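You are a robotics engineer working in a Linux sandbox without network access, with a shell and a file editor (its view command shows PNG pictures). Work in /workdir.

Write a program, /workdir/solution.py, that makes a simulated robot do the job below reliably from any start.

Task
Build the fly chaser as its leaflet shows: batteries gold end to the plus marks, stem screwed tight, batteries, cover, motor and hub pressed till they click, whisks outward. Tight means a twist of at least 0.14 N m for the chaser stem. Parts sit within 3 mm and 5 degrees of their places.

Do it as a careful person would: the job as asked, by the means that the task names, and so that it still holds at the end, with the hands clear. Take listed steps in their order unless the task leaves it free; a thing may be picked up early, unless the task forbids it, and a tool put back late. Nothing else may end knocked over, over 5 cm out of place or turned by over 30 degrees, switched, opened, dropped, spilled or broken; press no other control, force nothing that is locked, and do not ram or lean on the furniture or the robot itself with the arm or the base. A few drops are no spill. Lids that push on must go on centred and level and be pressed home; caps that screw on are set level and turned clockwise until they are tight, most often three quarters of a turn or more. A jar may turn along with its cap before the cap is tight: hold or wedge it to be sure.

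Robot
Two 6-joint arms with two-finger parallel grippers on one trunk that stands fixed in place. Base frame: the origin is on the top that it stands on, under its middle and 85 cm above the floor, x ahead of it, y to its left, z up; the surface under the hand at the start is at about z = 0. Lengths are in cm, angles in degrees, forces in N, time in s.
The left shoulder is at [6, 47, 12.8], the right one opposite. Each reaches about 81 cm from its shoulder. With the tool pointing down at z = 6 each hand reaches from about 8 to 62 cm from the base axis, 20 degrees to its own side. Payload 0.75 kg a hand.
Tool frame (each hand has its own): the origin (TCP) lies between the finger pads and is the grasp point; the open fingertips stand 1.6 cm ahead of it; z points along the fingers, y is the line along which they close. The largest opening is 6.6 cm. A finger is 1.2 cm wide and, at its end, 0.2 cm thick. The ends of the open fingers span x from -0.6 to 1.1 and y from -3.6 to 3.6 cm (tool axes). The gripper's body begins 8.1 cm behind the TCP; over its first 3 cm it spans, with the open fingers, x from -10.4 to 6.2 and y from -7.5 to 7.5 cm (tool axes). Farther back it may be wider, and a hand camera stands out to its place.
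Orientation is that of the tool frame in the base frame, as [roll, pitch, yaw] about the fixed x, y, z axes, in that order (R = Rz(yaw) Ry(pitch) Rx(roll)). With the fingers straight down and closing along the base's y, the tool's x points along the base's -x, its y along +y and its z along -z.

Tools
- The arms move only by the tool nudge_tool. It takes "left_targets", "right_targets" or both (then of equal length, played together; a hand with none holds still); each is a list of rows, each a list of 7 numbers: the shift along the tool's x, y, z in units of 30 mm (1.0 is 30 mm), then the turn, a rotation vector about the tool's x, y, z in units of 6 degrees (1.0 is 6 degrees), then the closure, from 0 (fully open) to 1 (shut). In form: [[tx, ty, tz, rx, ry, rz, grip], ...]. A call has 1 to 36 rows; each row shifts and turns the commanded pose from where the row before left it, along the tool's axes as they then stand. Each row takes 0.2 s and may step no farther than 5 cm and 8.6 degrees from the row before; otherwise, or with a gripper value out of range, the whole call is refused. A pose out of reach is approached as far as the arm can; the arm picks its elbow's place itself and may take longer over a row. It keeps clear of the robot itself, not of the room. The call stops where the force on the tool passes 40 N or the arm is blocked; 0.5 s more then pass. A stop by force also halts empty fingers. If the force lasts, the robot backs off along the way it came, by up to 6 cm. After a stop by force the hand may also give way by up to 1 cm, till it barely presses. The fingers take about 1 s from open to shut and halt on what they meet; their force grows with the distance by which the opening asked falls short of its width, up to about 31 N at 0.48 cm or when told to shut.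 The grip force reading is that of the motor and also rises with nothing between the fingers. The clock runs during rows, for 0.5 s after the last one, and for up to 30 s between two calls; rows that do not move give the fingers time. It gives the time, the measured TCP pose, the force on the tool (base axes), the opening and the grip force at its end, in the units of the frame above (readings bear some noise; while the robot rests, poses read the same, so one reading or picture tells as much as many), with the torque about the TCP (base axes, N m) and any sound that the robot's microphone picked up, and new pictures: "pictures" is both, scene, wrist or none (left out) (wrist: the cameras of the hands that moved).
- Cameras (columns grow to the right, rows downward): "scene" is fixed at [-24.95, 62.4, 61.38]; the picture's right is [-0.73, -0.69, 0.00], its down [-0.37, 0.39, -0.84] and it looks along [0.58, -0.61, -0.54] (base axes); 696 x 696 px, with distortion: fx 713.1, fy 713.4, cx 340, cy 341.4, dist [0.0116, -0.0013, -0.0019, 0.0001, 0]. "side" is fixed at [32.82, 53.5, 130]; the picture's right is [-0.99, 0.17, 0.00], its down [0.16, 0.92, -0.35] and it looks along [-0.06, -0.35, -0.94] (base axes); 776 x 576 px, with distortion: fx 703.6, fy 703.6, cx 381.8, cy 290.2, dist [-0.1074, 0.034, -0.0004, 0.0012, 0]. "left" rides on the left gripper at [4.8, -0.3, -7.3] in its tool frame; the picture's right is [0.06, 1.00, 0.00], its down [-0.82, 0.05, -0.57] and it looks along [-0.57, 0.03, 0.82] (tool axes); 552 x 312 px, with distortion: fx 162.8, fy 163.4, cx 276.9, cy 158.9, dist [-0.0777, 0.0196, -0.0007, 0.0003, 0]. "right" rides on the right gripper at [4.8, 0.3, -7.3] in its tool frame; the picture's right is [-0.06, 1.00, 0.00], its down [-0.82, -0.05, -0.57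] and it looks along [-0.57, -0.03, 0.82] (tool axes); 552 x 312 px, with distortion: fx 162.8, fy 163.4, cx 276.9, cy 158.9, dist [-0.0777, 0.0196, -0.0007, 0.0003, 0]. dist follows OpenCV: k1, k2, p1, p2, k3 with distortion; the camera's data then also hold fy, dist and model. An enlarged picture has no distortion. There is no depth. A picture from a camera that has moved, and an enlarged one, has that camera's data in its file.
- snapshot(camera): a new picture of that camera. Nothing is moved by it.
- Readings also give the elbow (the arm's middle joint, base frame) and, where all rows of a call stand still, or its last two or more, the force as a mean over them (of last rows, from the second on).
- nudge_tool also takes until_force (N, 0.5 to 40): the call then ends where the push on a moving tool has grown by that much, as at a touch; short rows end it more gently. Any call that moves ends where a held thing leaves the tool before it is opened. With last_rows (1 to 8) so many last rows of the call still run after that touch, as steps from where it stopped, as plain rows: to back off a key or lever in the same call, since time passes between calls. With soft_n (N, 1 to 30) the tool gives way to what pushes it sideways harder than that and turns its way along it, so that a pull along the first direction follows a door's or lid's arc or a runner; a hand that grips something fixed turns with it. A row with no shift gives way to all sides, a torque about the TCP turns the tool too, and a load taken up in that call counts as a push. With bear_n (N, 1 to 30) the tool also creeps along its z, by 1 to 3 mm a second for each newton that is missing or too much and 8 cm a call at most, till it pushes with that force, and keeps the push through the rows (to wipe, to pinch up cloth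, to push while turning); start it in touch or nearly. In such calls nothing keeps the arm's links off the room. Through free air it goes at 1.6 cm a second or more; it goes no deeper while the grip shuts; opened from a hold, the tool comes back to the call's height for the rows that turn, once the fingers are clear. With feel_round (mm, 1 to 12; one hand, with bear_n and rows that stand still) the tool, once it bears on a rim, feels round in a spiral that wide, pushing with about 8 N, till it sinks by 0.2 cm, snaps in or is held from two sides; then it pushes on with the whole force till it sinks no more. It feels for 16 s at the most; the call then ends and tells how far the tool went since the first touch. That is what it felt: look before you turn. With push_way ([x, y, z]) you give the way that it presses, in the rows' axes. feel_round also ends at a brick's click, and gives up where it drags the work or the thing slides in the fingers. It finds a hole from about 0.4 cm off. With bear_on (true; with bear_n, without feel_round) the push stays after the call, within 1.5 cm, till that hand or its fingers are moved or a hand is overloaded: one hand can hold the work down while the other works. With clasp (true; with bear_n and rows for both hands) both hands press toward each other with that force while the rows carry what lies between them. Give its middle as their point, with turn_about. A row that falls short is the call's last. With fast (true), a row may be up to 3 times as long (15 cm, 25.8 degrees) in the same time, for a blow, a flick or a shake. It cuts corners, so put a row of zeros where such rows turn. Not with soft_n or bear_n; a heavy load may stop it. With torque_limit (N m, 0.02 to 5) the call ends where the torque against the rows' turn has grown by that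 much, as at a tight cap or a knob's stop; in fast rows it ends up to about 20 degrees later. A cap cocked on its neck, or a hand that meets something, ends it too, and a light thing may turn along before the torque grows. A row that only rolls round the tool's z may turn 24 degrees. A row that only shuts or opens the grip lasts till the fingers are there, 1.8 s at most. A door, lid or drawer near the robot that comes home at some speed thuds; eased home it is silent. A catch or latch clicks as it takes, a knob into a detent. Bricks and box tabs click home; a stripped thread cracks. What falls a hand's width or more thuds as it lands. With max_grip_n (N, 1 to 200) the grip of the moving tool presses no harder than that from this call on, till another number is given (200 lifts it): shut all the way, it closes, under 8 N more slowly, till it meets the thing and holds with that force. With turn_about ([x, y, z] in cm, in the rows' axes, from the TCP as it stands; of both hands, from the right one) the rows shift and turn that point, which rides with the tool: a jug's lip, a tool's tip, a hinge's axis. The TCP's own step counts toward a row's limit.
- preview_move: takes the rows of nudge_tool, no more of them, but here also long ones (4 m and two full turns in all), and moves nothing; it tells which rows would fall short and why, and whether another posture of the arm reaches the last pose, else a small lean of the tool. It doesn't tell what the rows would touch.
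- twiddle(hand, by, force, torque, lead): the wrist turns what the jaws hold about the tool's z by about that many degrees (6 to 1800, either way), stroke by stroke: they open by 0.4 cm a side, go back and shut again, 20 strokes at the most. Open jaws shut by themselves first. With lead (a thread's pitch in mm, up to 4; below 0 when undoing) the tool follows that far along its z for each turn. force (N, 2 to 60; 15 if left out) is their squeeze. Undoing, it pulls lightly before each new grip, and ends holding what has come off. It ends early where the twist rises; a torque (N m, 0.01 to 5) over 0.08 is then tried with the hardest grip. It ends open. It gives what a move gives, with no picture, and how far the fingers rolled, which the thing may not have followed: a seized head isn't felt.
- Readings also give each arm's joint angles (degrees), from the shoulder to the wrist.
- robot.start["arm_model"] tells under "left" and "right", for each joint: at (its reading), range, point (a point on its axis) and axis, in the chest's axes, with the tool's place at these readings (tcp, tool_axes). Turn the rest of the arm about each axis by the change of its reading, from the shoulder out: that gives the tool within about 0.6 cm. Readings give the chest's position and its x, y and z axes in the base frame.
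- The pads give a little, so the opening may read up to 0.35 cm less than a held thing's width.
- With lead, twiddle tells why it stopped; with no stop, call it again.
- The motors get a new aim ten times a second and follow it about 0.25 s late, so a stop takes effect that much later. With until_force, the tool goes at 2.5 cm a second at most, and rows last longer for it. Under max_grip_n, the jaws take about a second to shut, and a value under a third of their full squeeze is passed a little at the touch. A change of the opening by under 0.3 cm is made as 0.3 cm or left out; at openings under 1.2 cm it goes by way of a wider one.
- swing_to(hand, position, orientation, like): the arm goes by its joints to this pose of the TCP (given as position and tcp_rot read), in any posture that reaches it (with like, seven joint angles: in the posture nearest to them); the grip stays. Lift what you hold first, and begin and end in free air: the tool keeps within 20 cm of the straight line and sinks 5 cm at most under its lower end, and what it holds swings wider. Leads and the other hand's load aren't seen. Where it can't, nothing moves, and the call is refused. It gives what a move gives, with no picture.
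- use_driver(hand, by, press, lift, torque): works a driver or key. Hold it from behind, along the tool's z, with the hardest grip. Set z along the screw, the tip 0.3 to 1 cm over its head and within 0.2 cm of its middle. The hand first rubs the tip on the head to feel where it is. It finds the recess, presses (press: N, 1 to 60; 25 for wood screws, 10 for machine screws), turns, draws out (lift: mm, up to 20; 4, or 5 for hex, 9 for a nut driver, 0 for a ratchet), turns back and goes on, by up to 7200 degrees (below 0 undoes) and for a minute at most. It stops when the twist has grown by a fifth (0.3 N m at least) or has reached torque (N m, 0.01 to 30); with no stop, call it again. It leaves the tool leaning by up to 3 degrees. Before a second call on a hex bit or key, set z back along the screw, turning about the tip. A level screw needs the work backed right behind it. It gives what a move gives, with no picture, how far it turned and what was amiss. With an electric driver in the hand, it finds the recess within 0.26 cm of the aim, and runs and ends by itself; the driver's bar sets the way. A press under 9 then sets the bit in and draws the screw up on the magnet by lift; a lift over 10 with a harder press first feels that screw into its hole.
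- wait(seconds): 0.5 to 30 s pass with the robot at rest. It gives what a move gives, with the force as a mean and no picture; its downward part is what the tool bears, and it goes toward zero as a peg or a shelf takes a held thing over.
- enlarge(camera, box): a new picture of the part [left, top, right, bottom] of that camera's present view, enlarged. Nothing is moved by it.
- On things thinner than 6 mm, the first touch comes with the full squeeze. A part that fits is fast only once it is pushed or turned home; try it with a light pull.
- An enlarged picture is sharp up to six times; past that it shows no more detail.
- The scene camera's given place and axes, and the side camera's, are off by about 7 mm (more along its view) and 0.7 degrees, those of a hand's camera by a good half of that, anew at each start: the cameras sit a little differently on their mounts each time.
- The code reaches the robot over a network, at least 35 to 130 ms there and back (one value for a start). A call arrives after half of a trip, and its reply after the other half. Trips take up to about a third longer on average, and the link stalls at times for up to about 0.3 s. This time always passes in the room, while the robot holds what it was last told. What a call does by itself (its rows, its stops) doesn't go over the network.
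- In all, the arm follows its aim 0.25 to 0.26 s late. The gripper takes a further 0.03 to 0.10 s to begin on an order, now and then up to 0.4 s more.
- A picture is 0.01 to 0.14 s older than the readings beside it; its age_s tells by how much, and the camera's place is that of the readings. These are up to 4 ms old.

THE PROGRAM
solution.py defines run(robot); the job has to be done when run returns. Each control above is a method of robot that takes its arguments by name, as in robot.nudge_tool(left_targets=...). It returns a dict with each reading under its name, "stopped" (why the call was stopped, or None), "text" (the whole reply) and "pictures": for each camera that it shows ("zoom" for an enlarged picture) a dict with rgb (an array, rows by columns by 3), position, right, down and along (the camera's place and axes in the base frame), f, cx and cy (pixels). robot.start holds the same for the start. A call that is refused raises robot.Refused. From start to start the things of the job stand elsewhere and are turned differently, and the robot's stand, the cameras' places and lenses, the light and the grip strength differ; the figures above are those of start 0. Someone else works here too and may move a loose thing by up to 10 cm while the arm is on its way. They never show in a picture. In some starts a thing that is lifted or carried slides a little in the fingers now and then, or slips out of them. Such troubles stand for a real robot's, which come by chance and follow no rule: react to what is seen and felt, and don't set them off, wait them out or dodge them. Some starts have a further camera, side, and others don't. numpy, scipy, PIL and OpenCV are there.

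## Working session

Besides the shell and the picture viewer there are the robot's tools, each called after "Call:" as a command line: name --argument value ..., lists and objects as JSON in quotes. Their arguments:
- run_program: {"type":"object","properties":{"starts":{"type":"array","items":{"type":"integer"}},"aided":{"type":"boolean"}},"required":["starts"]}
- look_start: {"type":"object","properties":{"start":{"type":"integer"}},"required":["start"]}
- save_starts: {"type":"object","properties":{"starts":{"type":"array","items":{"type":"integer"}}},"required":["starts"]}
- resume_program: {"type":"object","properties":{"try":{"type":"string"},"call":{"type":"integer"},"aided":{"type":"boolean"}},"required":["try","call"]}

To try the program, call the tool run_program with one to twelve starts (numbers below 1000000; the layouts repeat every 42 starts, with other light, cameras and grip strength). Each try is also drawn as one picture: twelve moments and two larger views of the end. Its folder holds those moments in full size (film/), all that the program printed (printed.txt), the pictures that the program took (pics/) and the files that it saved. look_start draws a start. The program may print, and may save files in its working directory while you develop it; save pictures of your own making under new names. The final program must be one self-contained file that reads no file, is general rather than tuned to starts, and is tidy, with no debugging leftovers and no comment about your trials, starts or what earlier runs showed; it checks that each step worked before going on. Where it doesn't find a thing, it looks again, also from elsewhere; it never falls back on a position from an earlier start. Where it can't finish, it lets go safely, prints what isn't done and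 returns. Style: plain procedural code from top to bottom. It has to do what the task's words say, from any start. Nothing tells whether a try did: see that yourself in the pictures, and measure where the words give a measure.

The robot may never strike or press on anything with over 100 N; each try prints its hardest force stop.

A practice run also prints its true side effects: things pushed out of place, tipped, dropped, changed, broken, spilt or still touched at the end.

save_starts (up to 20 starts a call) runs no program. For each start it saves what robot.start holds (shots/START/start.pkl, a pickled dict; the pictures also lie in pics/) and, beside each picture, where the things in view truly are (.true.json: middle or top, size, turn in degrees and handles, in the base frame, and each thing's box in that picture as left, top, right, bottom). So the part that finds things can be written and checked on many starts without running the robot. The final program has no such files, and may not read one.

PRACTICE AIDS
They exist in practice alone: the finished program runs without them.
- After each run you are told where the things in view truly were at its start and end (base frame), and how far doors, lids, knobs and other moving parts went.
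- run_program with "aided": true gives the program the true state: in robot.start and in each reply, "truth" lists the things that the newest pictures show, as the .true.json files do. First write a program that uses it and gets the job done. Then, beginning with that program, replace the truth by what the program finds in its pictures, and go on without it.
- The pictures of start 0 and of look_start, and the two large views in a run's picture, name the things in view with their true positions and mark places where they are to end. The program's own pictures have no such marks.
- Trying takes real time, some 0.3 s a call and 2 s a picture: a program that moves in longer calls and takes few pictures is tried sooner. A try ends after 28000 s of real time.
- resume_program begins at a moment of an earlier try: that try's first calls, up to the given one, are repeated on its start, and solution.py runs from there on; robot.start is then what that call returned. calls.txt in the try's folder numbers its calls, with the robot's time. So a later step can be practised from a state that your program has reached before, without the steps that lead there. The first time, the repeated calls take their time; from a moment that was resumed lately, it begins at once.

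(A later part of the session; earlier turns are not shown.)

```bash
cd /workdir; cat src/e_move.py src/f_look.py
```

```text
# ---------------------------------------------------------------------------
# Moving.  Poses and postures are the true ones: the readings plus the offsets found by calibration.
# ---------------------------------------------------------------------------

STICTION = np.array([0.24, 0.58, 0.46, 0.12, 0.08, 0.3])
STIFFNESS = np.array([1.2, 3.7, 3.2, 1.1, 1.3, 0.4])
NIMBLE = np.array([0.1, 0.08, 0.2, 1, 1, 0])
DOWN = rot(180 * Y)
HOME = {hand: joints_for(hand, pose(DOWN, (24, 0.8 * SHOULDER[hand][1], 30))) for hand in HANDS}
state = {}


class Trouble(Exception):
    """A step did not work."""


class NoWay(Trouble):
    """A move was not begun, as no way was found for it."""


def begin(robot):
    state.clear()
    state.update(robot=robot, reading=robot.start, stirred=False, doubt=0, clicks=0, things=[], empty=[], failed=[], random=np.random.default_rng(0))
    for hand in HANDS:
        state[hand] = dict(offsets=np.zeros(6), mount=MOUNTS[hand].copy(), closure=0.0, held=None, command=None, way=np.zeros(6),
                           came_from=None)


def read_tool(hand):
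    reading = state['reading']
    return pose(Rotation.from_euler('xyz', reading[hand + '_tcp_rot'], degrees=True).as_matrix(), reading[hand + '_position'])


def read_joints(hand):
    """The joint readings, sharpened by the finer reading of the tool's place."""
    joints = np.delete(state['reading'][hand + '_joint angles'], 2)
    miss = read_tool(hand)[:3, 3] - tool_at(hand, joints)[:3, 3]
    return joints + np.linalg.lstsq(jacobian(hand, joints)[:3], miss, rcond=0.05)[0]


def jacobian(hand, joints, point=(0, 0, 0)):
    """The shift of a point on the tool, and the tool's turn, per degree of each joint."""
    T = tool_at(hand, joints) @ shift(point)
    return np.column_stack([gap(T, near @ shift(point)) for near in tool_at(hand, joints + 0.01 * np.eye(6))]) / 0.01


def posture(hand):
    return read_joints(hand) + state[hand]['offsets']


def tool(hand):
    return tool_at(hand, posture(hand))


def opening(hand):
    return state['reading'][hand + '_opening']


def call(control, commands=None, may_stop=False, **arguments):
    """Uses a control of the robot and keeps the readings, the arms' commands and the places of held things up to date."""
    before, commands = {hand: read_joints(hand) for hand in HANDS}, commands or {}
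    try:
        reply = getattr(state['robot'], control)(**arguments)
    except state['robot'].Refused as refusal:
        raise NoWay(f'the robot refused: {refusal}')
    stopped = reply['stopped'] or ''
    state.update(reading=reply, stirred=control != 'wait', clicks=state['clicks'] + ('snap' in (reply.get('heard') or '')))
    if reply['stopped'] or reply.get('heard'): note(control, extra(reply))  # debug
    for hand in HANDS:
        arm, went = state[hand], read_joints(hand) - before[hand]
        arm['way'] = np.where(abs(went) > 0.12, np.sign(went), arm['way'])
        arm['command'] = None if stopped else commands.get(hand, arm['command'])
        if hand in commands:
            arm['came_from'] = before[hand] + arm['offsets'] if 'force' in stopped and not may_stop else None
    for hand in HANDS:
        body = state[hand]['held']
        if body is not None:
            body['T'] = tool(hand) @ body['in_hand']
            if opening(hand) < body['width'] - 0.7 or f'({hand} hand): the held thing left' in stopped:
                state[hand]['held'], body['lost'] = None, True
                raise Trouble(f"the {body['name']} slipped out of the fingers")
    if stopped and not may_stop:
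        raise Trouble(stopped.split(';')[0])
    return reply


def sag(hand, joints):
    """How far the arm's weight pulls each joint off its command."""
    return 1.18 * jacobian(hand, joints, -HAND_LENGTH * Z)[2] + 1.05 * jacobian(hand, joints)[2] * [0, 0, 0, 1, 1, 0]


def swing(hand, joints):
    """Goes to a posture along a straight line in joint space; by rows where the robot might choose another posture."""
    now = posture(hand)
    command = joints - state[hand]['offsets'] + sag(hand, joints) + STICTION * np.clip(joints - now, -1, 1)
    T = tool_at(hand, command)
    if min(joints[4], now[4]) > 10 and abs(joints[3]) < 100:
        with suppress(NoWay):
            return call('swing_to', {hand: command}, hand=hand, position=T[:3, 3].tolist(), like=np.insert(command, 2, 0).tolist(),
                        orientation=Rotation.from_matrix(T[:3, :3]).as_euler('xyz', degrees=True).tolist())
    poses = tool_at(hand, np.linspace(command_of(hand), command, 13))
    count = int(12 * max(max(norm(step[:3]) / 3.5, norm(step[3:]) / 7) for step in map(gap, poses, poses[1:]))) + 2
    for commands in np.array_split(np.linspace(command_of(hand), command, count + 1)[1:], count // 36 + 1):
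        send(hand, commands)


def command_of(hand):
    """The joint angles that the arm is told to hold; after a stop they are the measured ones."""
    if state[hand]['command'] is None:
        state[hand]['command'] = read_joints(hand)
    return state[hand]['command']


def send(hand, commands, **options):
    """Runs through commanded joint angles, one row for each."""
    arm = state[hand]
    poses = tool_at(hand, np.vstack([command_of(hand), commands]))
    rows = [[*(D[:3, 3] / 3).tolist(), *(rotvec(D) / 6).tolist(), arm['closure']] for D in inv(poses[:-1]) @ poses[1:]]
    arm['way'] = np.clip(arm['way'] + (commands[-1] - arm['command']) / STICTION, -1, 1)
    return call('nudge_tool', {hand: commands[-1]}, pictures='none', **{hand + '_targets': rows}, **options)


def follow(hand, postures, **options):
    """Follows postures closely: each joint's command leads by its stiction in the way that it is going."""
    arm = state[hand]
    now = last = posture(hand)
    way, commands = arm['way'], []
    for joints in postures:
        going = abs(joints - last) > 0.08
        way, last = np.where(going, np.sign(joints - last), way), np.where(going, joints, last)
        commands.append(command_of(hand) + joints - now + STICTION * (way - arm['way']))
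    return send(hand, np.array(commands), **options)


def lean(hand, force, point, rows=4):
    """Adds a force, in N, to what a point on the tool presses with: each joint is strained by its share."""
    torques = np.degrees(force @ jacobian(hand, posture(hand), point)[:3]) / 100
    return send(hand, command_of(hand) + np.linspace(0, torques / STIFFNESS, rows + 1)[1:], may_stop=True)


def relax(hand):
    """Takes the strain out of an arm that presses or pulls."""
    if state[hand]['command'] is not None:
        joints = read_joints(hand)
        send(hand, np.linspace(state[hand]['command'], joints + sag(hand, joints), 5)[1:], may_stop=True)
        state[hand]['way'] = np.zeros(6)


def line_of(A, B, pace):
    """Evenly spaced poses from A, which is left out, to B."""
    step = gap(A, B)
    count = int(min(max(norm(step[:3]) / pace, norm(step[3:]) / 6), 35)) + 1
    return np.array([moved(A, step * k / count) for k in range(1, count + 1)])


def glide(hand, T, pace=1.5, **options):
    """Moves the tool along a straight line, by so many cm a row."""
    postures = joints_for(hand, line_of(tool(hand), T, pace), posture(hand))
    if joint_room(postures).min() < 0:
        raise NoWay('the way is out of reach')
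    return follow(hand, postures, **options)


def miss_of(hand, T, point):
    return gap(tool(hand) @ shift(point), T @ shift(point))


def settle(hand, T, point=(0, 0, 0), within=0.15):
    """Glides to a pose and makes up for what the soft joints fall short by."""
    glide(hand, T, 0.8)
    for _ in range(3):
        miss = miss_of(hand, T, point)
        if norm(miss[:3]) < 2 * within and norm(miss[3:]) < 0.9:
            break
        follow(hand, [joints_for(hand, T, posture(hand))])


def force_on(hand):
    return np.array(state['reading'][hand + '_force'])


def creep(hand, T, point, way, within, most=0.8, tries=8):
    """Inches along a way till a point on the tool is as far as at pose T, while the light wrist joints steer it.

    The command runs only so many cm ahead of the tool, and no farther once the tool bears on something;
    so many more steps may only steer.  Returns by how much the point falls short."""
    across, lead, idle = np.eye(3) - np.outer(way, way), 0.0, force_on(hand)
    miss = miss_of(hand, T, point)[:3]
    while tries > 0 and (miss @ way > 0.08 or norm(across @ miss) > within):
        bearing = (idle - force_on(hand)) @ way > 8
        stride = 0.2 if miss @ way > 0.08 and lead < most and not bearing else 0.0
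        J = jacobian(hand, posture(hand), point)
        step = np.linalg.solve(J, np.r_[stride * way, 0, 0, 0])
        if norm(across @ miss) > 0.06 or not stride:
            step += NIMBLE * np.linalg.lstsq(across @ J[:3] * NIMBLE, 0.6 * unit(across @ miss) * min(norm(across @ miss), 0.3))[0]
        trace.append((round(miss @ way * 100), *(across @ miss * 100)[:2].round().astype(int).tolist(), (idle - force_on(hand)) @ way))  # debug
        send(hand, [command_of(hand) + step])
        before, miss = miss, miss_of(hand, T, point)[:3]
        lead, tries = max(lead + stride + (miss - before) @ way, 0), tries - (0.1 if stride else 2 if bearing else 1)
    note('creep', *['%d:%d,%d/%d' % t for t in trace], miss); trace.clear()  # debug
    return miss @ way


def grip(hand, width):
    arm = state[hand]
    arm['closure'] = float(np.clip(1 - width / FULL_OPENING, 0, 1))
    return call('nudge_tool', pictures='none', **{hand + '_targets': [[0.0] * 6 + [arm['closure']]]})


def things_but(*left_out):
    return [body for body in state['things'] if not any(body is other for other in left_out)]


def arm_body(hand):
    return dict(balls=arm_balls(hand, posture(hand), hand_balls(opening(hand))))


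def obstacles(hand, *left_out):
    return things_but(state[hand]['held'], *left_out) + [arm_body(OTHER[hand])]


def tool_balls(hand):
    balls, held = hand_balls(opening(hand)), state[hand]['held']
    return balls if held is None else np.vstack([balls, carried(held['in_hand'], held['shape']['skin'])])


def room_at(hand, postures, bodies, balls=None):
    """The clearance of the arm, and of what it holds, at postures."""
    return clearance(arm_balls(hand, postures, tool_balls(hand) if balls is None else balls), bodies).min(-1)


def strides(hand, a, b, length):
    """How many pieces a joint move must be cut into for no part of the arm to go farther than a length in each."""
    return int(abs(b - a) @ [0.9, 0.9, 0.7, 0.3, 0.4, 0.22] / length) + 1


def route(hand, goal, margin=2.8):
    """Postures, joined by straight joint moves, that lead clear of everything to the goal."""
    start, bodies, balls = posture(hand), obstacles(hand), tool_balls(hand)
    ends = room_at(hand, np.array([start, goal]), bodies, balls)
    for count in (0, 30, 120, 300) if ends[1] > 0.2 else ():
        seeds = np.array([start, goal, (start + goal) / 2, HOME[hand]])
        vias = seeds[np.arange(count) % 4] + state['random'].normal(size=(count, 6)) * [14, 14, 14, 25, 25, 25] - [0, 10, 0, 0, 0, 0]
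        vias = vias[(joint_room(vias) > 3) & (vias[:, 2] < 140) & (tool_at(hand, vias)[:, 0, 3] > 12)]
        nodes = np.vstack([start, goal, vias[room_at(hand, vias, bodies, balls) > margin] if count else vias])
        cost = cdist(*[nodes * [1, 1, 1, 0.5, 0.6, 0.3]] * 2) + 20
        free = set()
        for _ in range(150):
            far, before = dijkstra(cost, indices=1, return_predecessors=True)
            if np.isinf(far[0]):
                break
            path = [0]
            while path[-1] != 1:
                path.append(before[path[-1]])
            for a, b in zip(path, path[1:]):
                if (a, b) not in free:
                    way = np.linspace(nodes[a], nodes[b], strides(hand, nodes[a], nodes[b], 3) + 1)
                    apart = norm(tool_at(hand, way)[:, None, :3, 3] - tool_at(hand, nodes[:2])[:, :3, 3])
                    needed = np.minimum((ends - 0.3 + 0.15 * apart).min(1), margin)
                    if (room_at(hand, way, bodies, balls) < needed).any():
                        cost[a, b] = cost[b, a] = np.inf
                        break
                    free.add((a, b))
            else:
                return nodes[path]
    raise NoWay(f'no free way for the {hand} arm')


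def travel(hand, goal):
    """Takes the arm to a posture by a free way."""
    path = route(hand, goal)
    for a, b in zip(path, path[1:]):
        places = tool_at(hand, np.linspace(a, b, 9))[:, :3, 3]
        count = int(max(norm(np.diff(places, axis=0)).sum() / 28, (places[[0, -1], 2].min() - places[:, 2].min()) / 2.5)) + 1
        for joints in np.linspace(a, b, count + 1)[1:]:
            swing(hand, joints)


def park(hand):
    if abs(posture(hand) - HOME[hand]).max() > 4:
        travel(hand, HOME[hand])


# ---------------------------------------------------------------------------
# Taking pictures with the hands' cameras
# ---------------------------------------------------------------------------

def hand_shape(hand):
    """The fingers and the body of a gripper, as they hide things from the other hand's camera."""
    solids = finger_solids(opening(hand), HIDDEN) + [(HIDDEN, box(2.8, 7.6, (-11, -7.8))), (HIDDEN, lathe([(3.5, -11), (3.5, -22)], n=8))]
    return dict(shape=make_shape(solids), T=tool(hand))


def picture(hand, middle=None, half_width=None):
    """An enlarged picture about a pixel of the hand's camera, or its whole view."""
    if state['stirred']:
        call('wait', seconds=0.5)
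    size = np.array(state['robot'].start['pictures'][hand]['rgb'].shape[1::-1])
    half = size / 2 if half_width is None else np.clip(half_width, size[0] / 12, size[0] / 2) * size / size[0]
    middle = np.clip(size / 2 if middle is None else middle, half, size - half)
    frame = np.r_[middle - half, middle + half].round().astype(int).tolist()
    shot = state['robot'].enlarge(camera=hand, box=frame)['pictures']['zoom']
    view = dict(hand=hand, joints=read_joints(hand), f=shot['f'], c=np.array([shot['cx'], shot['cy']]),
                rgb=cv2.GaussianBlur(shot['rgb'].astype(np.float32), (0, 0), 0.7), maps={},
                hiders=[dict(shape=make_shape(finger_solids(opening(hand), HIDDEN))), hand_shape(OTHER[hand])])
    return dict(place_view(view), open=sight_map(view, []))


def place_view(view):
    """Puts a view where the calibration says that it was taken from."""
    arm = state[view['hand']]
    T = tool_at(view['hand'], view['joints'] + arm['offsets'])
    view['T'], view['hiders'][0]['T'] = T @ arm['mount'], T
    return view


def lens(hand, T):
    shot = state['robot'].start['pictures'][hand]
    return dict(T=T @ state[hand]['mount'], f=shot['f'], c=np.array([shot['cx'], shot['cy']]), rgb=shot['rgb'])


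def close_up(hand, points, slack):
    """A picture that is filled by these points and some cm about them."""
    camera = lens(hand, tool(hand))
    px, depth = project(camera, points)
    low, high = px.min(0), px.max(0)
    half = (high - low) / 2 + slack * camera['f'] / max(depth.mean(), 3)
    return picture(hand, (low + high) / 2, max(half[0], half[1] * camera['rgb'].shape[1] / camera['rgb'].shape[0]))


def corners_of(body):
    return apply(body['T'], body['shape']['points'])


def viewpoints(hand, point, distances, steepness, count=900):
    """Postures from which the camera sees a point past the fingers, and the directions that it looks in."""
    random, mount = state['random'], state[hand]['mount']
    dip, bearing = np.radians(random.uniform(*steepness, count)), random.uniform(0, 2 * np.pi, count)
    looks = np.column_stack([np.cos(dip) * np.cos(bearing), np.cos(dip) * np.sin(bearing), -np.sin(dip)])
    ahead = unit(np.column_stack([random.uniform(-0.35, 0.35, count), random.uniform(-0.52, -0.36, count), np.ones(count)]))
    ahead = ahead @ mount[:3, :3].T
    R = frames(random.normal(size=(count, 3)), looks) @ np.swapaxes(frames(X, ahead), 1, 2)
    T = np.zeros((count, 4, 4)) + np.eye(4)
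    T[:, :3, :3], T[:, :3, 3] = R, point - random.uniform(*distances, count)[:, None] * looks - R @ mount[:3, 3]
    postures = joints_for(hand, T, posture(hand))
    keep = np.flatnonzero((joint_room(postures) > 6) & (abs(postures[:, 3]) < 110) & (postures[:, 2] < 140))
    keep = keep[room_at(hand, postures[keep], obstacles(hand)) > 3.2]
    return postures[keep], looks[keep]


def effort(hand, postures):
    return norm((postures - posture(hand)) * [1, 1, 1, 0.6, 0.6, 0.4])


def share_in_sight(hand, joints, points, bodies):
    """The share of the points that the hand's camera would see from a posture."""
    T, other = tool_at(hand, joints), arm_body(OTHER[hand])['balls'][FINGERS + 14:]
    camera = lens(hand, T)
    eye, fingers = camera['T'][:3, 3], dict(shape=make_shape(finger_solids(opening(hand), HIDDEN)), T=T)
    passing = cdist(np.linspace(eye, points.mean(0), 12), other[:, :3]) - other[:, 3]
    clear = (cast_all(bodies + [fingers, hand_shape(OTHER[hand])], eye, points - eye)[0] > 0.97) & in_picture(camera, project(camera, points)[0], 6)
    return clear.mean() * (passing.min() > 0.5)


def look_at(hand, points, bodies, earlier=(), distances=(14, 22), steepness=(45, 85), slack=2.0, across=None, most_hidden=0.35):
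    """Takes a close-up of points from where these bodies do not hide them, and from another side than in earlier views."""
    middle = points.mean(0)
    for farther in (0, 8, 16):
        postures, looks = viewpoints(hand, middle, np.add(distances, farther), steepness)
        cost = effort(hand, postures)
        for view in earlier:
            cost += 6 * np.maximum(45 - angle(looks, middle - view['T'][:3, 3]), 0)
        if across is not None:
            cost += 150 * abs(looks @ across)
        best = np.argsort(cost)[:20]
        hidden = np.array([1 - share_in_sight(hand, joints, points, bodies) for joints in postures[best]])
        if len(best) and hidden.min() < most_hidden:
            travel(hand, postures[best[np.argmin(cost[best] + 400 * hidden)]])
            return close_up(hand, points, slack)
    raise NoWay(f'the {hand} camera finds no free view')


# ---------------------------------------------------------------------------
# Calibration: the cameras' seats from the fingers, the joints' offsets from sightings of things that lie still
# ---------------------------------------------------------------------------

def find_mount(hand):
    view = picture(hand, (277, 159), 125)
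    view['rig'] = rig = dict(T=MOUNTS[hand].copy(), info=spread(0.3, 0.4))
    view['T'], view['hiders'] = rig['T'].copy(), []
    fingers = dict(shape=make_shape(finger_solids(FULL_OPENING, BLACK)), T=np.eye(4), used=True)
    for reach in (30, 8):
        fit([view], [fingers], reach, [rig])
    if fingers['match'] < 0.6:
        return False
    state[hand]['mount'] = state[hand]['seat'] = rig['T']
    return True


def sighting(view, body, doubt):
    """Where the camera was with respect to a body, if the body shows well within so many cm of its place."""
    shown, view = dict(shape=body['shape'], T=body['T'], used=True), dict(view)
    if doubt > 0.6:
        poses = [moved(body['T'], np.r_[0, 0, 0, 0, 0, k * doubt]) for k in (-1, 0, 1)]
        shown['T'] = max(search([view], body['shape'], poses, disc_of(doubt, 0.3)), key=lambda found: found[0])[1]
    view['rig'] = rig = dict(T=view['T'], info=spread(3, 6))
    for reach in (16, 7):
        fit([view], [shown], reach, [rig])
    if shown['match'] < 0.42 or shown['seen'] < 60:
        return []
    root = np.linalg.cholesky(inv(rig['cov'] + inv(spread(0.04, 0.08)))).T
    return [dict(hand=view['hand'], joints=view['joints'], body=body, camera=inv(shown['T']) @ view['T'], root=root)]


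def lever(arm):
    """Turns a small move of a rigid thing about one point into the same move about a point that lies so far from it."""
    return np.block([[np.eye(3), np.radians(np.cross(np.eye(3), arm).T)], [np.zeros((3, 3)), np.eye(3)]])


def solve_offsets(sightings, marks):
    """Finds the offsets, mounts and poses of the marks that explain the sightings best.  Returns each sighting's misfit."""
    doubts = np.r_[[0.7, 0.5, 0.5, 2.5, 2.5, 2.5, 0.015, 0.015, 0.03, 0.3, 0.3, 0.3] * 2, [6] * 6 * len(marks)]
    for softness in (1000, 100, 30, 10, 5, 4, 4, 4):
        x = np.concatenate([np.r_[state[hand]['offsets'], gap(np.eye(4), state[hand]['mount'] @ inv(state[hand]['seat']))]
                            for hand in HANDS] + [np.zeros(6)] * len(marks))
        rows, errors, misfits = [np.diag(1 / doubts)], [x / doubts], []
        for s in sightings:
            arm, J = state[s['hand']], np.zeros((6, len(x)))
            T = tool_at(s['hand'], s['joints'] + arm['offsets'])
            camera = T @ arm['mount']
            i, j = 12 * HANDS.index(s['hand']), 24 + 6 * [mark is s['body'] for mark in marks].index(True)
            J[:, i:i + 6] = jacobian(s['hand'], s['joints'] + arm['offsets'], arm['mount'][:3, 3])
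            J[:, i + 6:i + 12] = lever((camera - T)[:3, 3]) @ np.kron(np.eye(2), T[:3, :3])
            J[:, j:j + 6] = -lever((camera - s['body']['T'])[:3, 3])
            error = s['root'] @ gap(s['body']['T'] @ s['camera'], camera)
            weight = (1 + (norm(error) / softness) ** 2) ** -0.5
            rows, errors, misfits = rows + [weight * s['root'] @ J], errors + [weight * error], misfits + [norm(error)]
        for k, mark in enumerate(marks):
            if mark['name'] == 'board':
                rows.append(np.eye(len(x))[26 + 6 * k:29 + 6 * k] / 0.05)
                errors.append(np.r_[mark['T'][2, 3], rotvec(mark['T'])[:2]] / 0.05)
        step = -np.linalg.lstsq(np.vstack(rows), np.concatenate(errors), rcond=None)[0]
        for hand, part in zip(HANDS, step[:24].reshape(2, 12)):
            state[hand]['offsets'] = state[hand]['offsets'] + part[:6]
            state[hand]['mount'] = moved(np.eye(4), part[6:]) @ state[hand]['mount']
        for mark, part in zip(marks, step[24:].reshape(-1, 6)):
            mark['T'] = moved(mark['T'], part)
    return np.array(misfits)
```

```bash
cd /workdir; cat src/g_find.py src/h_room.py
```

```text
# ---------------------------------------------------------------------------
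# Finding things in the pictures
# ---------------------------------------------------------------------------

UPRIGHT, UPSIDE_DOWN, ON_LEFT, ON_RIGHT, ON_END = (0, 0, 0), (180, 0, 0), (90, 0, 0), (-90, 0, 0), (0, -90, 0)
# For each part: the paint to look for and about how many square cm of it show, the step between the yaws that are
# tried, and the ways that it may lie, each with the span of yaws that look different.  The likely ways come first.
PARTS = dict(
    base=dict(paint=TEAL, area=110, step=10, likely=1, rests=[(UPRIGHT, 360)]),
    battery=dict(paint=BLUE, area=7, step=20, likely=1, rests=[(UPRIGHT, 360), (ON_END, 1), ((0, 90, 0), 1)]),
    cover=dict(paint=WHITE, area=50, step=12, likely=1, rests=[(UPRIGHT, 180), (ON_LEFT, 360), (ON_END, 360), (UPSIDE_DOWN, 180)]),
    stem=dict(paint=None, step=7.5, likely=1, rests=[(UPRIGHT, 1), (ON_LEFT, 360)]),
    motor=dict(paint=TEAL, area=18, step=20, likely=1, rests=[(ON_LEFT, 360), (UPRIGHT, 1)]),
    hub=dict(paint=RED, area=12, step=15, likely=3, rests=[(UPRIGHT, 180), (ON_LEFT, 360), (UPSIDE_DOWN, 180), (ON_END, 360)]),
    whisk=dict(paint=PINK, area=30, step=8, likely=4, rests=[((0, 5, 0), 360), (ON_LEFT, 360), (ON_RIGHT, 360), (UPSIDE_DOWN, 360)]))
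CELL = 0.5
GROUND = np.moveaxis(np.mgrid[7:58:CELL, -42:60:CELL, 1.8:2], 0, -1)[:, :, 0]


def named(name):
    return [body for body in state['things'] if body['name'] == name]


def middle_of(body):
    corners = body['shape']['points']
    return apply(body['T'], (corners.min(0) + corners.max(0)) / 2)


def lies_over(name, points, margin=0.0):
    return np.any([(abs(apply(inv(body['T']), points)[..., :2]) < body['shape']['bounds'][0, 1, :2] - margin).all(-1)
                   for body in named(name)], 0)


def resting(name, rest, yaw, point):
    """The pose of a part that lies at a point."""
    body = make_body(name, turn(yaw * Z) @ turn(rest))
    level = BOARD_Z * lies_over('board', point) + DECK_Z * lies_over('base', point, 0.5) * (name != 'base')
    return shift(*(point - middle_of(body))[:2], level - corners_of(body)[:, 2].min()) @ body['T']


def at_pixels(image, view, points):
    """What an image of the view's size holds where these points show, and 0 outside."""
    px, depth = project(view, points)
    inside = in_picture(view, px) & (depth > 1)
    px = np.where(inside[..., None], px, 0).round().astype(int)
    return image[px[..., 1], px[..., 0]] * inside


def solid_things(*left_out):
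    return [body for body in things_but(*left_out) if body['name'] not in ('table', 'board', 'zone')]


def surroundings(*left_out):
    """The shapes and poses of the things that may hide others."""
    return [dict(shape=body['shape'], T=body['T']) for body in things_but(*left_out) if body['name'] not in ('table', 'zone', 'trunk')]


def unexplained(views, *left_out):
    """Copies of views in which the known things are covered up."""
    return [dict(view, open=sight_map(view, solid_things(*left_out))) for view in views]


def paint_map(views, paint):
    """How much of a paint shows at each place of the table."""
    total, weight = np.zeros(GROUND.shape[:2]), np.full(GROUND.shape[:2], 0.05)
    for view in views:
        sight = at_pixels(view['open'], view, GROUND) * unit(view['T'][:3, 3] - GROUND)[..., 2] ** 3
        total += sight * at_pixels(nearness_maps(view, 4)[paint], view, GROUND) / 255
        weight += sight
    return total / weight


def patches(views, paint, area):
    """The middles of the patches of a paint, first those whose area is nearest to this; white stands out only on the board."""
    mask = (paint_map(views, paint) > 0.35) & ((paint != WHITE) | lies_over('board', GROUND, 1.5))
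    count, labels = cv2.connectedComponents(cv2.morphologyEx(mask.astype(np.uint8), cv2.MORPH_CLOSE, np.ones((3, 3))))
    cells = [GROUND[labels == k] for k in range(1, count)]
    cells = sorted((c for c in cells if len(c) * CELL ** 2 > area / 12), key=lambda c: abs(np.log(len(c) * CELL ** 2 / area)))
    return [(c.min(0) + c.max(0)) / 2 for c in cells[:6]]


def best_views(views, points, count):
    """The views that show these points best, from different sides."""
    toward = np.array([view['T'][:3, 3] for view in views]) - np.mean(points, 0)
    worth = np.array([at_pixels(view['open'], view, points).mean() ** 2 * min(view['f'] / far, 14)
                      for view, far in zip(views, norm(toward))]) * unit(toward)[:, 2]
    chosen = []
    while len(chosen) < count and worth.max() > 0.2:
        chosen.append(views[worth.argmax()])
        worth *= (0.3 + 0.7 * ramp(angle(toward, toward[worth.argmax()]), 0, 30)) * (worth < worth.max())
    return chosen


def guesses(views, name, point, radius, rests):
    """The best scores and poses of a part near a point: for each way of lying, two that point differently."""
    part, found = PARTS[name], []
    near = best_views(views, point + disc_of(radius, radius / 2), 2 if part['paint'] in PLAIN else 4)
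    for rest, span in rests:
        poses = [resting(name, rest, yaw, point) for yaw in np.arange(0, span, part['step'])]
        tried = sorted(search(near, SHAPES[name], poses, disc_of(radius, 0.45)), key=lambda guess: -guess[0])
        found += tried[:1] + [guess for guess in tried if norm(gap(guess[1], tried[0][1])[3:]) > 70][:1]
    return found


def refine(views, body, reach, doubt=(0.8, 10, np.eye(3)), stands_for=None):
    """Fits a body to views, among the other things; returns how well it matches."""
    trial = dict(shape=body['shape'], T=body['T'], info=spread(*doubt))
    lines = fit(views, [trial] + surroundings(body, stands_for), reach, count=160)
    if DRAW[0] and reach != 10 or DRAW[0] > 1: dump(views, lines)  # debug
    body.update({key: trial[key] for key in ('T', 'match', 'seen', 'proof', 'cov')})
    return body['match'] if body['seen'] > 25 else 0.0


def skin_of(body):
    return apply(body['T'], body['shape']['skin'][:, :3])


def fitted(views, name, found, stands_for=None):
    """The best guesses that match once they are fitted, and lie on the table and not within other things."""
    found = sorted(found, key=lambda guess: -guess[0])[:6]
    bodies = [make_body(name, T) for score, T in found if score > max(0.6 * found[0][0], 0.08)]
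    bodies = [body for body in bodies if refine(best_views(views, skin_of(body), 4), body, 10, stands_for=stands_for) > 0.38]
    return [body for body in bodies if corners_of(body)[:, 2].min() < 5.5
            and clearance(carried(body['T'], body['shape']['skin']), solid_things(stands_for)).min() > -1.2]


def find_near(views, name, point, radius, rests, stands_for=None):
    """The pose of a part near a point that most of the views' edges speak for."""
    bodies = fitted(views, name, guesses(views, name, point, radius, rests), stands_for)
    return max(bodies, key=lambda body: body['proof'] * (1 + 0.1 * body['T'][2, 2]), default=None)


def candidates(views, name, any_way=False):
    """Yields the places on the table where a part may lie, the likeliest first."""
    part, views = PARTS[name], unexplained(views)
    rests, weak = part['rests'][:None if any_way else part['likely']], []
    for point in patches(views, part['paint'], part['area']) if part['paint'] else ():
        body = find_near(views, name, point, 4, rests)
        if body is not None and body['match'] > 0.55:
            yield body
        elif body is not None:
            weak.append(body)
    yield from sorted(weak, key=lambda body: -body['match'])
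    if part['paint'] not in PLAIN:
        found = [guess for point in GROUND[8::18, 8::18].reshape(-1, 3) for guess in guesses(views, name, point, 6.4, rests)]
        yield from sorted(fitted(views, name, found), key=lambda body: -body['match'])


# ---------------------------------------------------------------------------
# Getting to know the table: survey, calibration and the things that stand about
# ---------------------------------------------------------------------------

# Places of the tool for the survey: x, y toward the hand's own side, z, and how far it leans forward.
SURVEY = dict(left=[(18, 33, 25, 0), (33, 36, 27, 15), (25, 28, 31, 50), (35, 15, 26, 15), (18, 10, 25, 0)],
              right=[(18, 20, 25, 0), (33, 22, 27, 15), (25, 8, 31, 50), (35, 3, 26, 15), (18, -1, 25, 0)])


def zone(x, y, z, T=np.eye(4)):
    """A box that the arms keep out of."""
    return dict(name='zone', shape=make_shape([(HIDDEN, box(x, y, z))]), T=T)


def wide_views(hand):
    """Two pictures that cover what the camera sees above the fingers."""
    return [picture(hand, (column, 0), 150) for column in (150, 402)]


def survey():
    """Pictures of the whole table by the empty hands; after trouble they are taken from other places."""
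    views = []
    for hand in [hand for hand in HANDS if state[hand]['held'] is None]:
        park(OTHER[hand])
        grip(hand, FULL_OPENING)
        for x, y, z, tilt in SURVEY[hand]:
            T = pose(rot(-tilt * Y) @ DOWN, (x, y * np.sign(SHOULDER[hand][1]), z))
            T = moved(T, min(state['doubt'], 3) * state['random'].uniform(-1, 1, 6) * [1, 1.5, 0, 2, 2, 10])
            postures = joints_for(hand, np.array([shift(-0.5 * up, 0, up) @ T for up in (0, 4, 8, 12)]))
            postures = postures[joint_room(postures) > 3]
            for joints in postures[room_at(hand, postures, obstacles(hand)) > 3][:1]:
                travel(hand, joints)
                views += wide_views(hand)
    if not views:
        raise Trouble('there is no room to look from')
    return views


def circle_base(base):
    """Close-ups of the base from postures that differ as much as they can."""
    views, weights = [], [2, 2, 2, 1, 1, 0.7]
    for hand in HANDS[::-1]:
        park(OTHER[hand])
        used = [posture(hand)]
        for _ in range(6):
            postures = viewpoints(hand, middle_of(base), (21, 33), (40, 90))[0]
            novelty = cdist(postures * weights, np.array(used) * weights).min(1)
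            used.append(postures[np.argmax(np.minimum(novelty, 90) - 0.15 * effort(hand, postures))])
            travel(hand, used[-1])
            views += [close_up(hand, corners_of(base), 3.5), picture(hand)]
    return views[::2], views[1::2]


def slid_pose(views, body, radius, yaws):
    """The likeliest pose of a big thing that may be slid within a radius, and turned by these yaws."""
    poses = [moved(body['T'], np.r_[0, 0, 0, yaw * Z]) for yaw in yaws]
    return max(search(views, body['shape'], poses, disc_of(radius, 0.7), 0.8), key=lambda guess: guess[0])[1]


def find_furniture(views, name, point, radius, yaws):
    """Looks for a big thing that stands level on the table near a point."""
    body = make_body(name, shift(*point[:2], 0))
    views = best_views(views, skin_of(body), 6)
    body['T'] = slid_pose(views, body, radius, yaws)
    return body if refine(views, body, 14, ((2, 2, 0.1), (0.3, 0.3, 4))) > 0.3 else None


def calibrate(views):
    """Finds the joints' offsets, the base and the board.  Returns all the views that were used."""
    bases = [base for view in views for base in islice(candidates([view], 'base'), 1)]
    if not bases:
        raise Trouble('the base is not in sight')
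    base = max(bases, key=lambda body: body['proof'])
    close, wide = circle_base(base)
    sightings = [s for view in close for s in sighting(view, base, 6)]
    if min(sum(s['hand'] == hand for s in sightings) for hand in HANDS) < 4:
        raise Trouble('the base did not show in enough pictures')
    solve_offsets(sightings, [base])
    for view in views + close + wide:
        place_view(view)
    wood = cv2.blur(paint_map(views, WOOD), (int(62 / CELL), int(23 / CELL)), borderType=cv2.BORDER_CONSTANT)
    board = find_furniture(views, 'board', GROUND.reshape(-1, 3)[wood.argmax()], 4, range(-6, 7, 2))
    if board is None:
        raise Trouble('the board is not in sight')
    sightings = [s for view in close for s in sighting(view, base, 0)] + [s for view in wide + views for s in sighting(view, board, 1)]
    misfits = solve_offsets(sightings, [base, board])
    note('cal',len(sightings),misfits.round(0),state['left']['offsets'],state['right']['offsets'])  # debug
    if min(sum(s['hand'] == hand and s['body'] is base and m < 8 for s, m in zip(sightings, misfits)) for hand in HANDS) < 4:
        raise Trouble('the sightings of the base do not agree')
    state['things'] += [board, base]
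    return [place_view(view) for view in views + wide]


def furnish(views):
    """Adds what stands behind the board, and keeps the arms high beyond its ends and where nothing was made out."""
    board = named('board')[0]['T']
    things = [zone((-13, 3), (43, 90), (0, 11), board), zone((3, 50), (51, 90), (0, 30), board),
              zone((8, 18), (-80, -38), (0, 4), board), zone((18, 40), (-80, -33), (0, 19), board)]
    for name, x, y, radius, yaw, unseen in (('leaflet', 26, -10, 8, 9, ((13, 40), (-35, 14), (0, 27))),
                                            ('scale', 27, 22, 10, 20, ((13, 45), (10, 35), (0, 21))),
                                            ('printer', 26, 41, 5, 6, ((9, 40), (33, 51), (0, 11)))):
        body = find_furniture(views, name, apply(board, (x, y, 0)), radius, np.linspace(-yaw, yaw, 7))
        things.append(zone(*unseen, board) if body is None else body)
    return things
```

```bash
cd /workdir; cat src/i_grasp.py
```

```text
# ---------------------------------------------------------------------------
# Choosing grasps
# ---------------------------------------------------------------------------

def grasps(points, toward, closing, width, beyond, tilts=(0,), cost=0.0, seats=False, aside=0.2):
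    """A family of grasps about points of a part: the fingers come toward them, leaning by the tilts about the line
    that they close along, and their tips reach beyond them, or less far at a cost."""
    poses, costs = [], []
    for (k, point), tilt, less, side in product(enumerate(points), tilts, (0, 0.3, 0.55), BOTH):
        z, slant = rot(tilt * closing) @ toward, np.radians(abs(tilt))
        R = frames(np.cross(side * closing, z), z)
        depth = (beyond - less - 0.6 * np.sin(slant)) / np.cos(slant)
        if depth > 0.1 and beyond - less > 0.22:
            poses.append(pose(R, point) @ shift(-aside, 0, min(depth, beyond + 0.2) - 1.58))
            costs.append(cost + 1.5 * k + 4 * less + 10 * (beyond - less < 0.3) + abs(tilt) / 10)
    return dict(poses=np.array(poses), costs=np.array(costs), width=width, seats=seats)


def clear_of_hand(name, family):
    """The grasps of a family that keep the part away from the gripper's body and its camera."""
    keep = clearance(carried(family['poses'], HAND_BALLS), [make_body(name, np.eye(4))]).min(1) > 2.6
    return dict(family, poses=family['poses'][keep], costs=family['costs'][keep])


SOME_TILTS, ALL_TILTS = (0, 12, -12, 24, -24), (0, 12, -12, 24, -24, 36, -36, 48, -48)
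GRASPS = {name: [clear_of_hand(name, family) for family in families] for name, families in dict(
    battery=[grasps([(0, 0, 0)], -Z, Y, 1.44, 0.8, ALL_TILTS, seats=True),
             grasps([(1.7, 0, 0), (-1.7, 0, 0)], -Z, Y, 1.44, 0.8, ALL_TILTS, 3),
             grasps([(0, 0, 0.25)], -Z, X, 5.0, 0.45, (0,), 5)] + [
        grasps([(1.8 * k, 0, 0)], -k * X, Y, 1.44, 0.7, SOME_TILTS, 5) for k in BOTH],
    cover=[grasps([(0, 0, 3.3)], -Z, Y, 1.32, 0.75, SOME_TILTS + (36, -36), seats=True),
           grasps([(0, 0, 3.3)], -Z, X, 4.02, 0.75, SOME_TILTS, 5, seats=True)] + [
        grasps([(0, 3.27 * k, 0.8)], Z, Y, 0.2, 0.8, ALL_TILTS, 5) for k in BOTH] + [
        grasps([(1.3 * k, 0, 3.3)], -k * X, Y, 1.32, 0.7, (0,), 5) for k in BOTH],
    stem=[grasps([(0, 0, 10)], -Z, Y, 2.18, 1.2, SOME_TILTS, seats=True),
          grasps([(0, 0, 8.5), (0, 0, 6), (0, 0, 4)], -X, Y, 2.18, 1.0, ALL_TILTS, 1, seats=True)],
    motor=[grasps([(0, 0, 2.6)], -Z, Y, 3.4, 1.2, SOME_TILTS, seats=True),
           grasps([(0, 0, 2.3), (0, 0, 1.2)], -X, Y, 3.4, 1.0, ALL_TILTS, 1, seats=True)],
    hub=[grasps([(0, 0, 0.85)], -Z, Y, 1.79, 0.65, SOME_TILTS + (36, -36), seats=True),
         grasps([(2.1, 0, 0.85)], -Z, Y, 1.44, 0.65, ALL_TILTS, 4, seats=True),
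         grasps([(0, 0, 0.85)], -Z, X, 5.4, 0.65, SOME_TILTS, 6, seats=True),
         grasps([(2.1, 0, 0.8)], Z, Y, 1.44, 0.6, SOME_TILTS, 3)] + [
        grasps([(2.1, 0, 0.8)], k * Y, Z, 1.59, 0.6, SOME_TILTS, 3) for k in BOTH] + [
        grasps([(2.1, 0, 0.8)], -X, closing, 1.5, 0.6, SOME_TILTS, 4) for closing in (Y, Z)],
    whisk=[grasps([(0, 0, 0.85)], -Z, Y, 1.4, 0.65, SOME_TILTS + (36, -36), seats=True)] + [
        grasps([(3.5, 0, 1), (5, 0, 1), (7, 0, 1)], k * Y, Z, 0.18, 0.7, SOME_TILTS, 3) for k in BOTH] + [
        grasps([(3, 0, 1), (4.5, 0, 1)], k * Z, Y, 1.6, 0.7, ALL_TILTS[:7], 12) for k in BOTH] + [
        grasps([(0, 0, -0.65)], Z, closing, 0.8, 0.5, SOME_TILTS, 3) for closing in (X, Y)]).items()}
ROUND = np.arange(0, 360, 12)
ALIKE = dict(battery=hinge(0, ROUND), cover=hinge(2, [0, 180]), stem=hinge(2, ROUND),
             motor=hinge(2, ROUND), hub=hinge(2, [0, 180]), whisk=hinge(2, [0]))
SPARE = (1.8, 0.8)
BACK_OFF = 5.0
NONE = dict(cost=np.inf)
WAYS = {'direct': dict(cost=0, tries=200), 'handover': dict(cost=12, tries=10), 'relay': dict(cost=20, tries=3),
        'two handovers': dict(cost=28, tries=4)}


def comfort(postures):
    """A cost for postures near the joints' stops or with the wrist straight or much twisted."""
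    cost = np.maximum(18 - joint_room(postures), 0) / 4 + np.maximum(35 - abs(postures[..., 4]), 0) / 8
    cost += np.maximum(abs(postures[..., 3]) - 50, 0) / 25 + np.maximum(postures[..., 2] - 125, 0) / 5
    return np.where((joint_room(postures) > 2.5) & (abs(postures[..., 4]) > 12), cost, np.inf)


def work_costs(hand, poses, away, width, bodies, near=0.05, needed=BACK_OFF):
    """The cost of bringing the tool to each of these poses, with the fingers so far open, by a way that is free for so many cm.

    The fingers should keep more than a least clearance, above all at their sides."""
    postures = joints_for(hand, poses)
    cost, balls = comfort(postures), hand_balls(width)
    for far, least in ((0, near - 0.25), (BACK_OFF / 2, near - 0.15), (BACK_OFF, 0.4), (1.7 * BACK_OFF, 0.4)):
        ok, barred = np.flatnonzero(np.isfinite(cost)), np.inf if far <= needed else 3.0
        back = poses[ok]
        back[:, :3, 3] += far * np.broadcast_to(away, (len(poses), 3))[ok]
        joints = joints_for(hand, back, postures[ok])
        strain = np.where(abs(joints - postures[ok]).max(1) < 35, comfort(joints) / 4, np.inf)
        cost[ok] += np.minimum(strain, barred)
        joints, ok = joints[np.isfinite(strain)], ok[np.isfinite(strain)]
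        if len(ok):
            arm = arm_balls(hand, joints, balls)
            room = clearance(arm, bodies)
            fingers, rest = room[:, :FINGERS].min(1), room[:, FINGERS:].min(1)
            cost[ok] += np.where((fingers > least) & (rest > 0.6), np.maximum(2.5 - rest, 0), barred)
            if far == 0:
                beside = clearance(arm[:, :FINGERS] + [0, 0, 0.25, 0.25], bodies, 1).min(1)
                cost[ok] += 6 * np.maximum(0.25 - fingers, 0) + 100 * np.maximum(near - fingers, 0)
                cost[ok] += 40 * np.maximum(near - beside, 0) * (near > 0)
    return cost


def pick_costs(hand, body, poses, width):
    """For each of these poses of the tool, the cost of taking a part of this width there, and how far to open for it."""
    costs, widths, bodies = np.full(len(poses), np.inf), np.zeros(len(poses)), things_but(body)
    tried = np.flatnonzero((poses[:, 2, 2] < -0.35) & (abs(poses[:, 2, 1]) < 0.5))
    for extra, spare in enumerate(SPARE):
        cost = 3 * extra + work_costs(hand, poses[tried], -poses[tried, :3, 2], min(width + spare, FULL_OPENING), bodies)
        better = cost < costs[tried]
        costs[tried[better]], widths[tried[better]] = cost[better], min(width + spare, FULL_OPENING)
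        tried = tried[cost > 8]
    ok = np.flatnonzero(np.isfinite(costs))
    costs[ok] += work_costs(hand, poses[ok], Z, width, bodies, -np.inf, BACK_OFF / 2) / 3
    for T in state['failed']:
        costs += 12 * ramp(norm(poses[:, :3, 3] - T[:3, 3]), 1.5, 0.5)
    return costs + 10 * abs(poses[:, 2, 1]) + state['random'].uniform(0, state['doubt'], len(poses)), widths


def picks(hand, body, family, leans=(0,)):
    """The ways of taking a lying part with the grasps of a family; where the hand leans aside, the part tips as it is gripped."""
    holds = (ALIKE[body['name']][:, None] @ family['poses']).reshape(-1, 4, 4)
    reaches = (holds @ shift(Z) @ hinge(0, leans)[:, None] @ shift(-Z)).reshape(-1, 4, 4)
    costs, widths = pick_costs(hand, body, body['T'] @ reaches, family['width'])
    costs += np.repeat(np.abs(leans), len(holds)) * 0.7
    count = len(family['costs'])
    best = costs.reshape(-1, count).argmin(0) * count + np.arange(count)
    return [dict(hand=hand, cost=costs[k] + cost, grasp=holds[k % len(holds)], reach=reaches[k], open=widths[k],
                 width=family['width'], seats=family['seats']) for k, cost in zip(best, family['costs']) if np.isfinite(costs[k])]


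def seat_costs(hand, body, goals, grasps, width):
    """The costs of setting a part down, for each goal and grasp, and those goals; they include the poses that look alike."""
    goals = (np.array(goals)[:, None] @ ALIKE[body['name']]).reshape(-1, 4, 4)
    flat = (goals[:, None] @ grasps).reshape(-1, 4, 4)
    costs = np.full(len(flat), np.inf)
    level = np.flatnonzero((abs(flat[:, 2, 1]) < 0.25) & (flat[:, 2, 2] < 0.1))
    costs[level] = 20 * abs(flat[level, 2, 1]) + 4 * (1 + flat[level, 2, 2]) + state['random'].uniform(0, state['doubt'], len(level))
    for away in (Z + 0 * flat[:, :3, 2], -flat[:, :3, 2]):
        costs[level] += work_costs(hand, flat[level], away[level], width + 0.5, things_but(body), -0.12) / 2
        level = level[np.isfinite(costs[level])]
    costs[level] += abs(joints_for(hand, flat[level])[:, 5]) / 120
    return costs.reshape(len(goals), -1), goals


def offers(hand, body, goals):
    """The grasps that a hand may take a part over with: those that set it at a goal or, without goals, all."""
    found = []
    for family in GRASPS[body['name']]:
        if family['seats'] or goals is None:
            costs = family['costs'] + (seat_costs(hand, body, goals, family['poses'], family['width'])[0].min(0) if goals else 0)
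            found += [dict(hand=hand, cost=cost, grasp=alike @ grasp, open=min(family['width'] + SPARE[0], FULL_OPENING),
                           width=family['width'], seats=family['seats'])
                      for grasp, cost in zip(family['poses'], costs) if np.isfinite(cost) for alike in ALIKE[body['name']]]
    return found


def beside(hold, takes):
    """The best of the takes that leave room for the hand that holds the part."""
    takes = [take for take in takes if take['grasp'][:3, 2] @ hold['grasp'][:3, 2] < 0.52]
    takes = sorted(takes, key=lambda take: take['cost'] + state['random'].uniform(0, 4))[:250]
    giving = [dict(balls=carried(hold['grasp'] @ shift(-back * Z), hand_balls(hold['width'] + spare))) for back, spare in ((0, 0), (1.5, 1))]
    rooms = (clearance(carried(take['grasp'], hand_balls(take['open'])), giving, 1).min() for take in takes)
    return [dict(take, cost=take['cost'] + 12 * max(0.6 - room, 0)) for take, room in zip(takes, rooms) if room > 0.15]


def meetings(hold, body, takes):
    """Yields the ways for the other hand to take a part from this hold, the best first; each tells the giver's posture."""
    giver, taker, random = hold['hand'], OTHER[hold['hand']], state['random']
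    if not takes:
        return
    places = np.zeros((4000, 4, 4)) + np.eye(4)
    places[:, :3, :3] = Rotation.random(len(places), random_state=random).as_matrix()
    places[:, :3, 3] = random.uniform((18, -22, 12), (38, 22, 30), (len(places), 3))
    postures = joints_for(giver, places @ hold['grasp'])
    costs = comfort(postures) + abs(places[:, 1, 3]) / 20 + (places[:, 2, 3] - 12) / 8
    keep = np.flatnonzero(costs < 6)[:400]
    skin = carried(inv(hold['grasp']), body['shape']['skin'])
    keep = keep[room_at(giver, postures[keep], things_but(body), np.vstack([hand_balls(hold['width']), skin])) > 3.5]
    poses = places[keep, None] @ np.array([take['grasp'] for take in takes])
    costs = costs[keep, None] + comfort(joints_for(taker, poses)) + [take['cost'] for take in takes] + 2 * poses[..., 2, 2]
    for k in np.argsort(costs, axis=None)[:80]:
        i, j = divmod(k, len(takes))
        T, own, joints = poses[i, j][None], (places[keep[i]] @ hold['grasp'])[None], postures[keep[i]]
        bodies = things_but(body) + [dict(balls=arm_balls(giver, joints, hand_balls(hold['width'])))]
        cost = costs[i, j] + work_costs(taker, T, -T[:, :3, 2], takes[j]['open'], bodies)[0]
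        if np.isfinite(cost):
            bodies[-1] = dict(balls=arm_balls(taker, joints_for(taker, T[0]), hand_balls(takes[j]['width'])))
            if np.isfinite(work_costs(giver, own, -own[:, :3, 2], hold['width'] + 1, bodies)[0]):
                yield dict(takes[j], reach=takes[j]['grasp'], cost=cost, posture=joints)


def lay_places(hold, body):
    """Free places on the board where a hand can lay a part from this hold, each with its cost, the best first."""
    name, board = body['name'], named('board')
    rests = [rest for rest, _ in PARTS[name]['rests'] if name != 'battery' or rest == UPRIGHT]
    goals = np.array([resting(name, rest, yaw, apply(board[0]['T'], (x, y, 0))) for rest in rests
                      for yaw, x, y in state['random'].uniform((0, -8, -27), (360, 8, 27), (120, 3))])
    skins = carried(shift(0.5 * Z) @ goals, body['shape']['skin'])
    goals = goals[(clearance(skins, solid_things(body)).min(1) > 3) & (clearance(skins, board).min(1) > 0)
                  & lies_over('board', skins[..., :3], 1).all(1)]
    if not len(goals):
        return []
    costs, goals = seat_costs(hold['hand'], body, shift(0.2 * Z) @ goals, hold['grasp'][None], hold['width'])
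    costs, goals = costs.reshape(-1, len(ALIKE[name])), goals.reshape(-1, len(ALIKE[name]), 4, 4)
    places = [dict(cost=row.min(), place=alike[row.argmin()]) for row, alike in zip(costs, goals) if np.isfinite(row.min())]
    return sorted(places, key=lambda place: place['cost'])


def way_on(hold, body, goals, way):
    """The first step, with the cost of all, for getting a held part to one of the goals in this way."""
    hand, other = hold['hand'], OTHER[hold['hand']]
    if way == 'direct' and hold['seats']:
        return dict(cost=seat_costs(hand, body, goals, hold['grasp'][None], hold['width'])[0].min())
    if way == 'handover':
        return next(meetings(hold, body, beside(hold, offers(other, body, goals))), NONE)
    if way == 'two handovers':
        finals = offers(hand, body, goals)
        takes = list(islice((take for take in beside(hold, offers(other, body, None)) if beside(take, finals)), 25)) if finals else []
        for meeting in islice(meetings(hold, body, takes), 0, 30, 5):
            last = next(meetings(meeting, body, beside(meeting, finals)), None)
            if last is not None:
                return dict(meeting, cost=meeting['cost'] + last['cost'] / 2)
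    if way == 'relay':
        finishers, others = [hand for hand in HANDS if offers(hand, body, goals)], state['things']
        places = sorted(lay_places(hold, body), key=lambda lay: lay['cost'] + min(
            [norm(lay['place'][:3, 3] - SHOULDER[finisher]) / 3 for finisher in finishers], default=0))[:6]
        try:
            state['things'] = things_but(body)
            return cheapest(dict(lay, cost=lay['cost'] + choose_pick(dict(body, T=lay['place']), goals, ['direct'])['cost'])
                            for lay in places)
        finally:
            state['things'] = others
    return NONE


def cheapest(plans):
    return min(plans, key=lambda plan: plan['cost'], default=NONE)


def choose_pick(body, goals, ways=tuple(WAYS)):
    """The best way to take a lying part so that it can be brought to one of the goals."""
    finishers, best = [hand for hand in HANDS if offers(hand, body, goals)], NONE
    for leans in [(0,)] + [(-24, -12, 12, 24)] * (len(ALIKE[body['name']]) < 3 and len(ways) > 1):
        if best['cost'] < 30:
            break
        kinds = [sorted(picks(hand, body, family, leans), key=lambda hold: hold['cost']) for hand in HANDS
                 for family in GRASPS[body['name']] if len(ways) > 1 or (family['seats'] and hand in finishers)]
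        ranked = sorted(((hold['cost'] + 2 * rank, hold) for kind in kinds for rank, hold in enumerate(kind)), key=lambda entry: entry[0])
        for way in ways:
            holds = [hold for _, hold in ranked if way == 'relay' or (OTHER[hold['hand']] if way == 'handover' else hold['hand']) in finishers]
            for hold in holds[:WAYS[way]['tries']]:
                if hold['cost'] + WAYS[way]['cost'] + 3 * (way != 'direct') < best['cost']:
                    best = cheapest([best, dict(hold, way=way, cost=hold['cost'] + WAYS[way]['cost'] + way_on(hold, body, goals, way)['cost'])])
    return best
```

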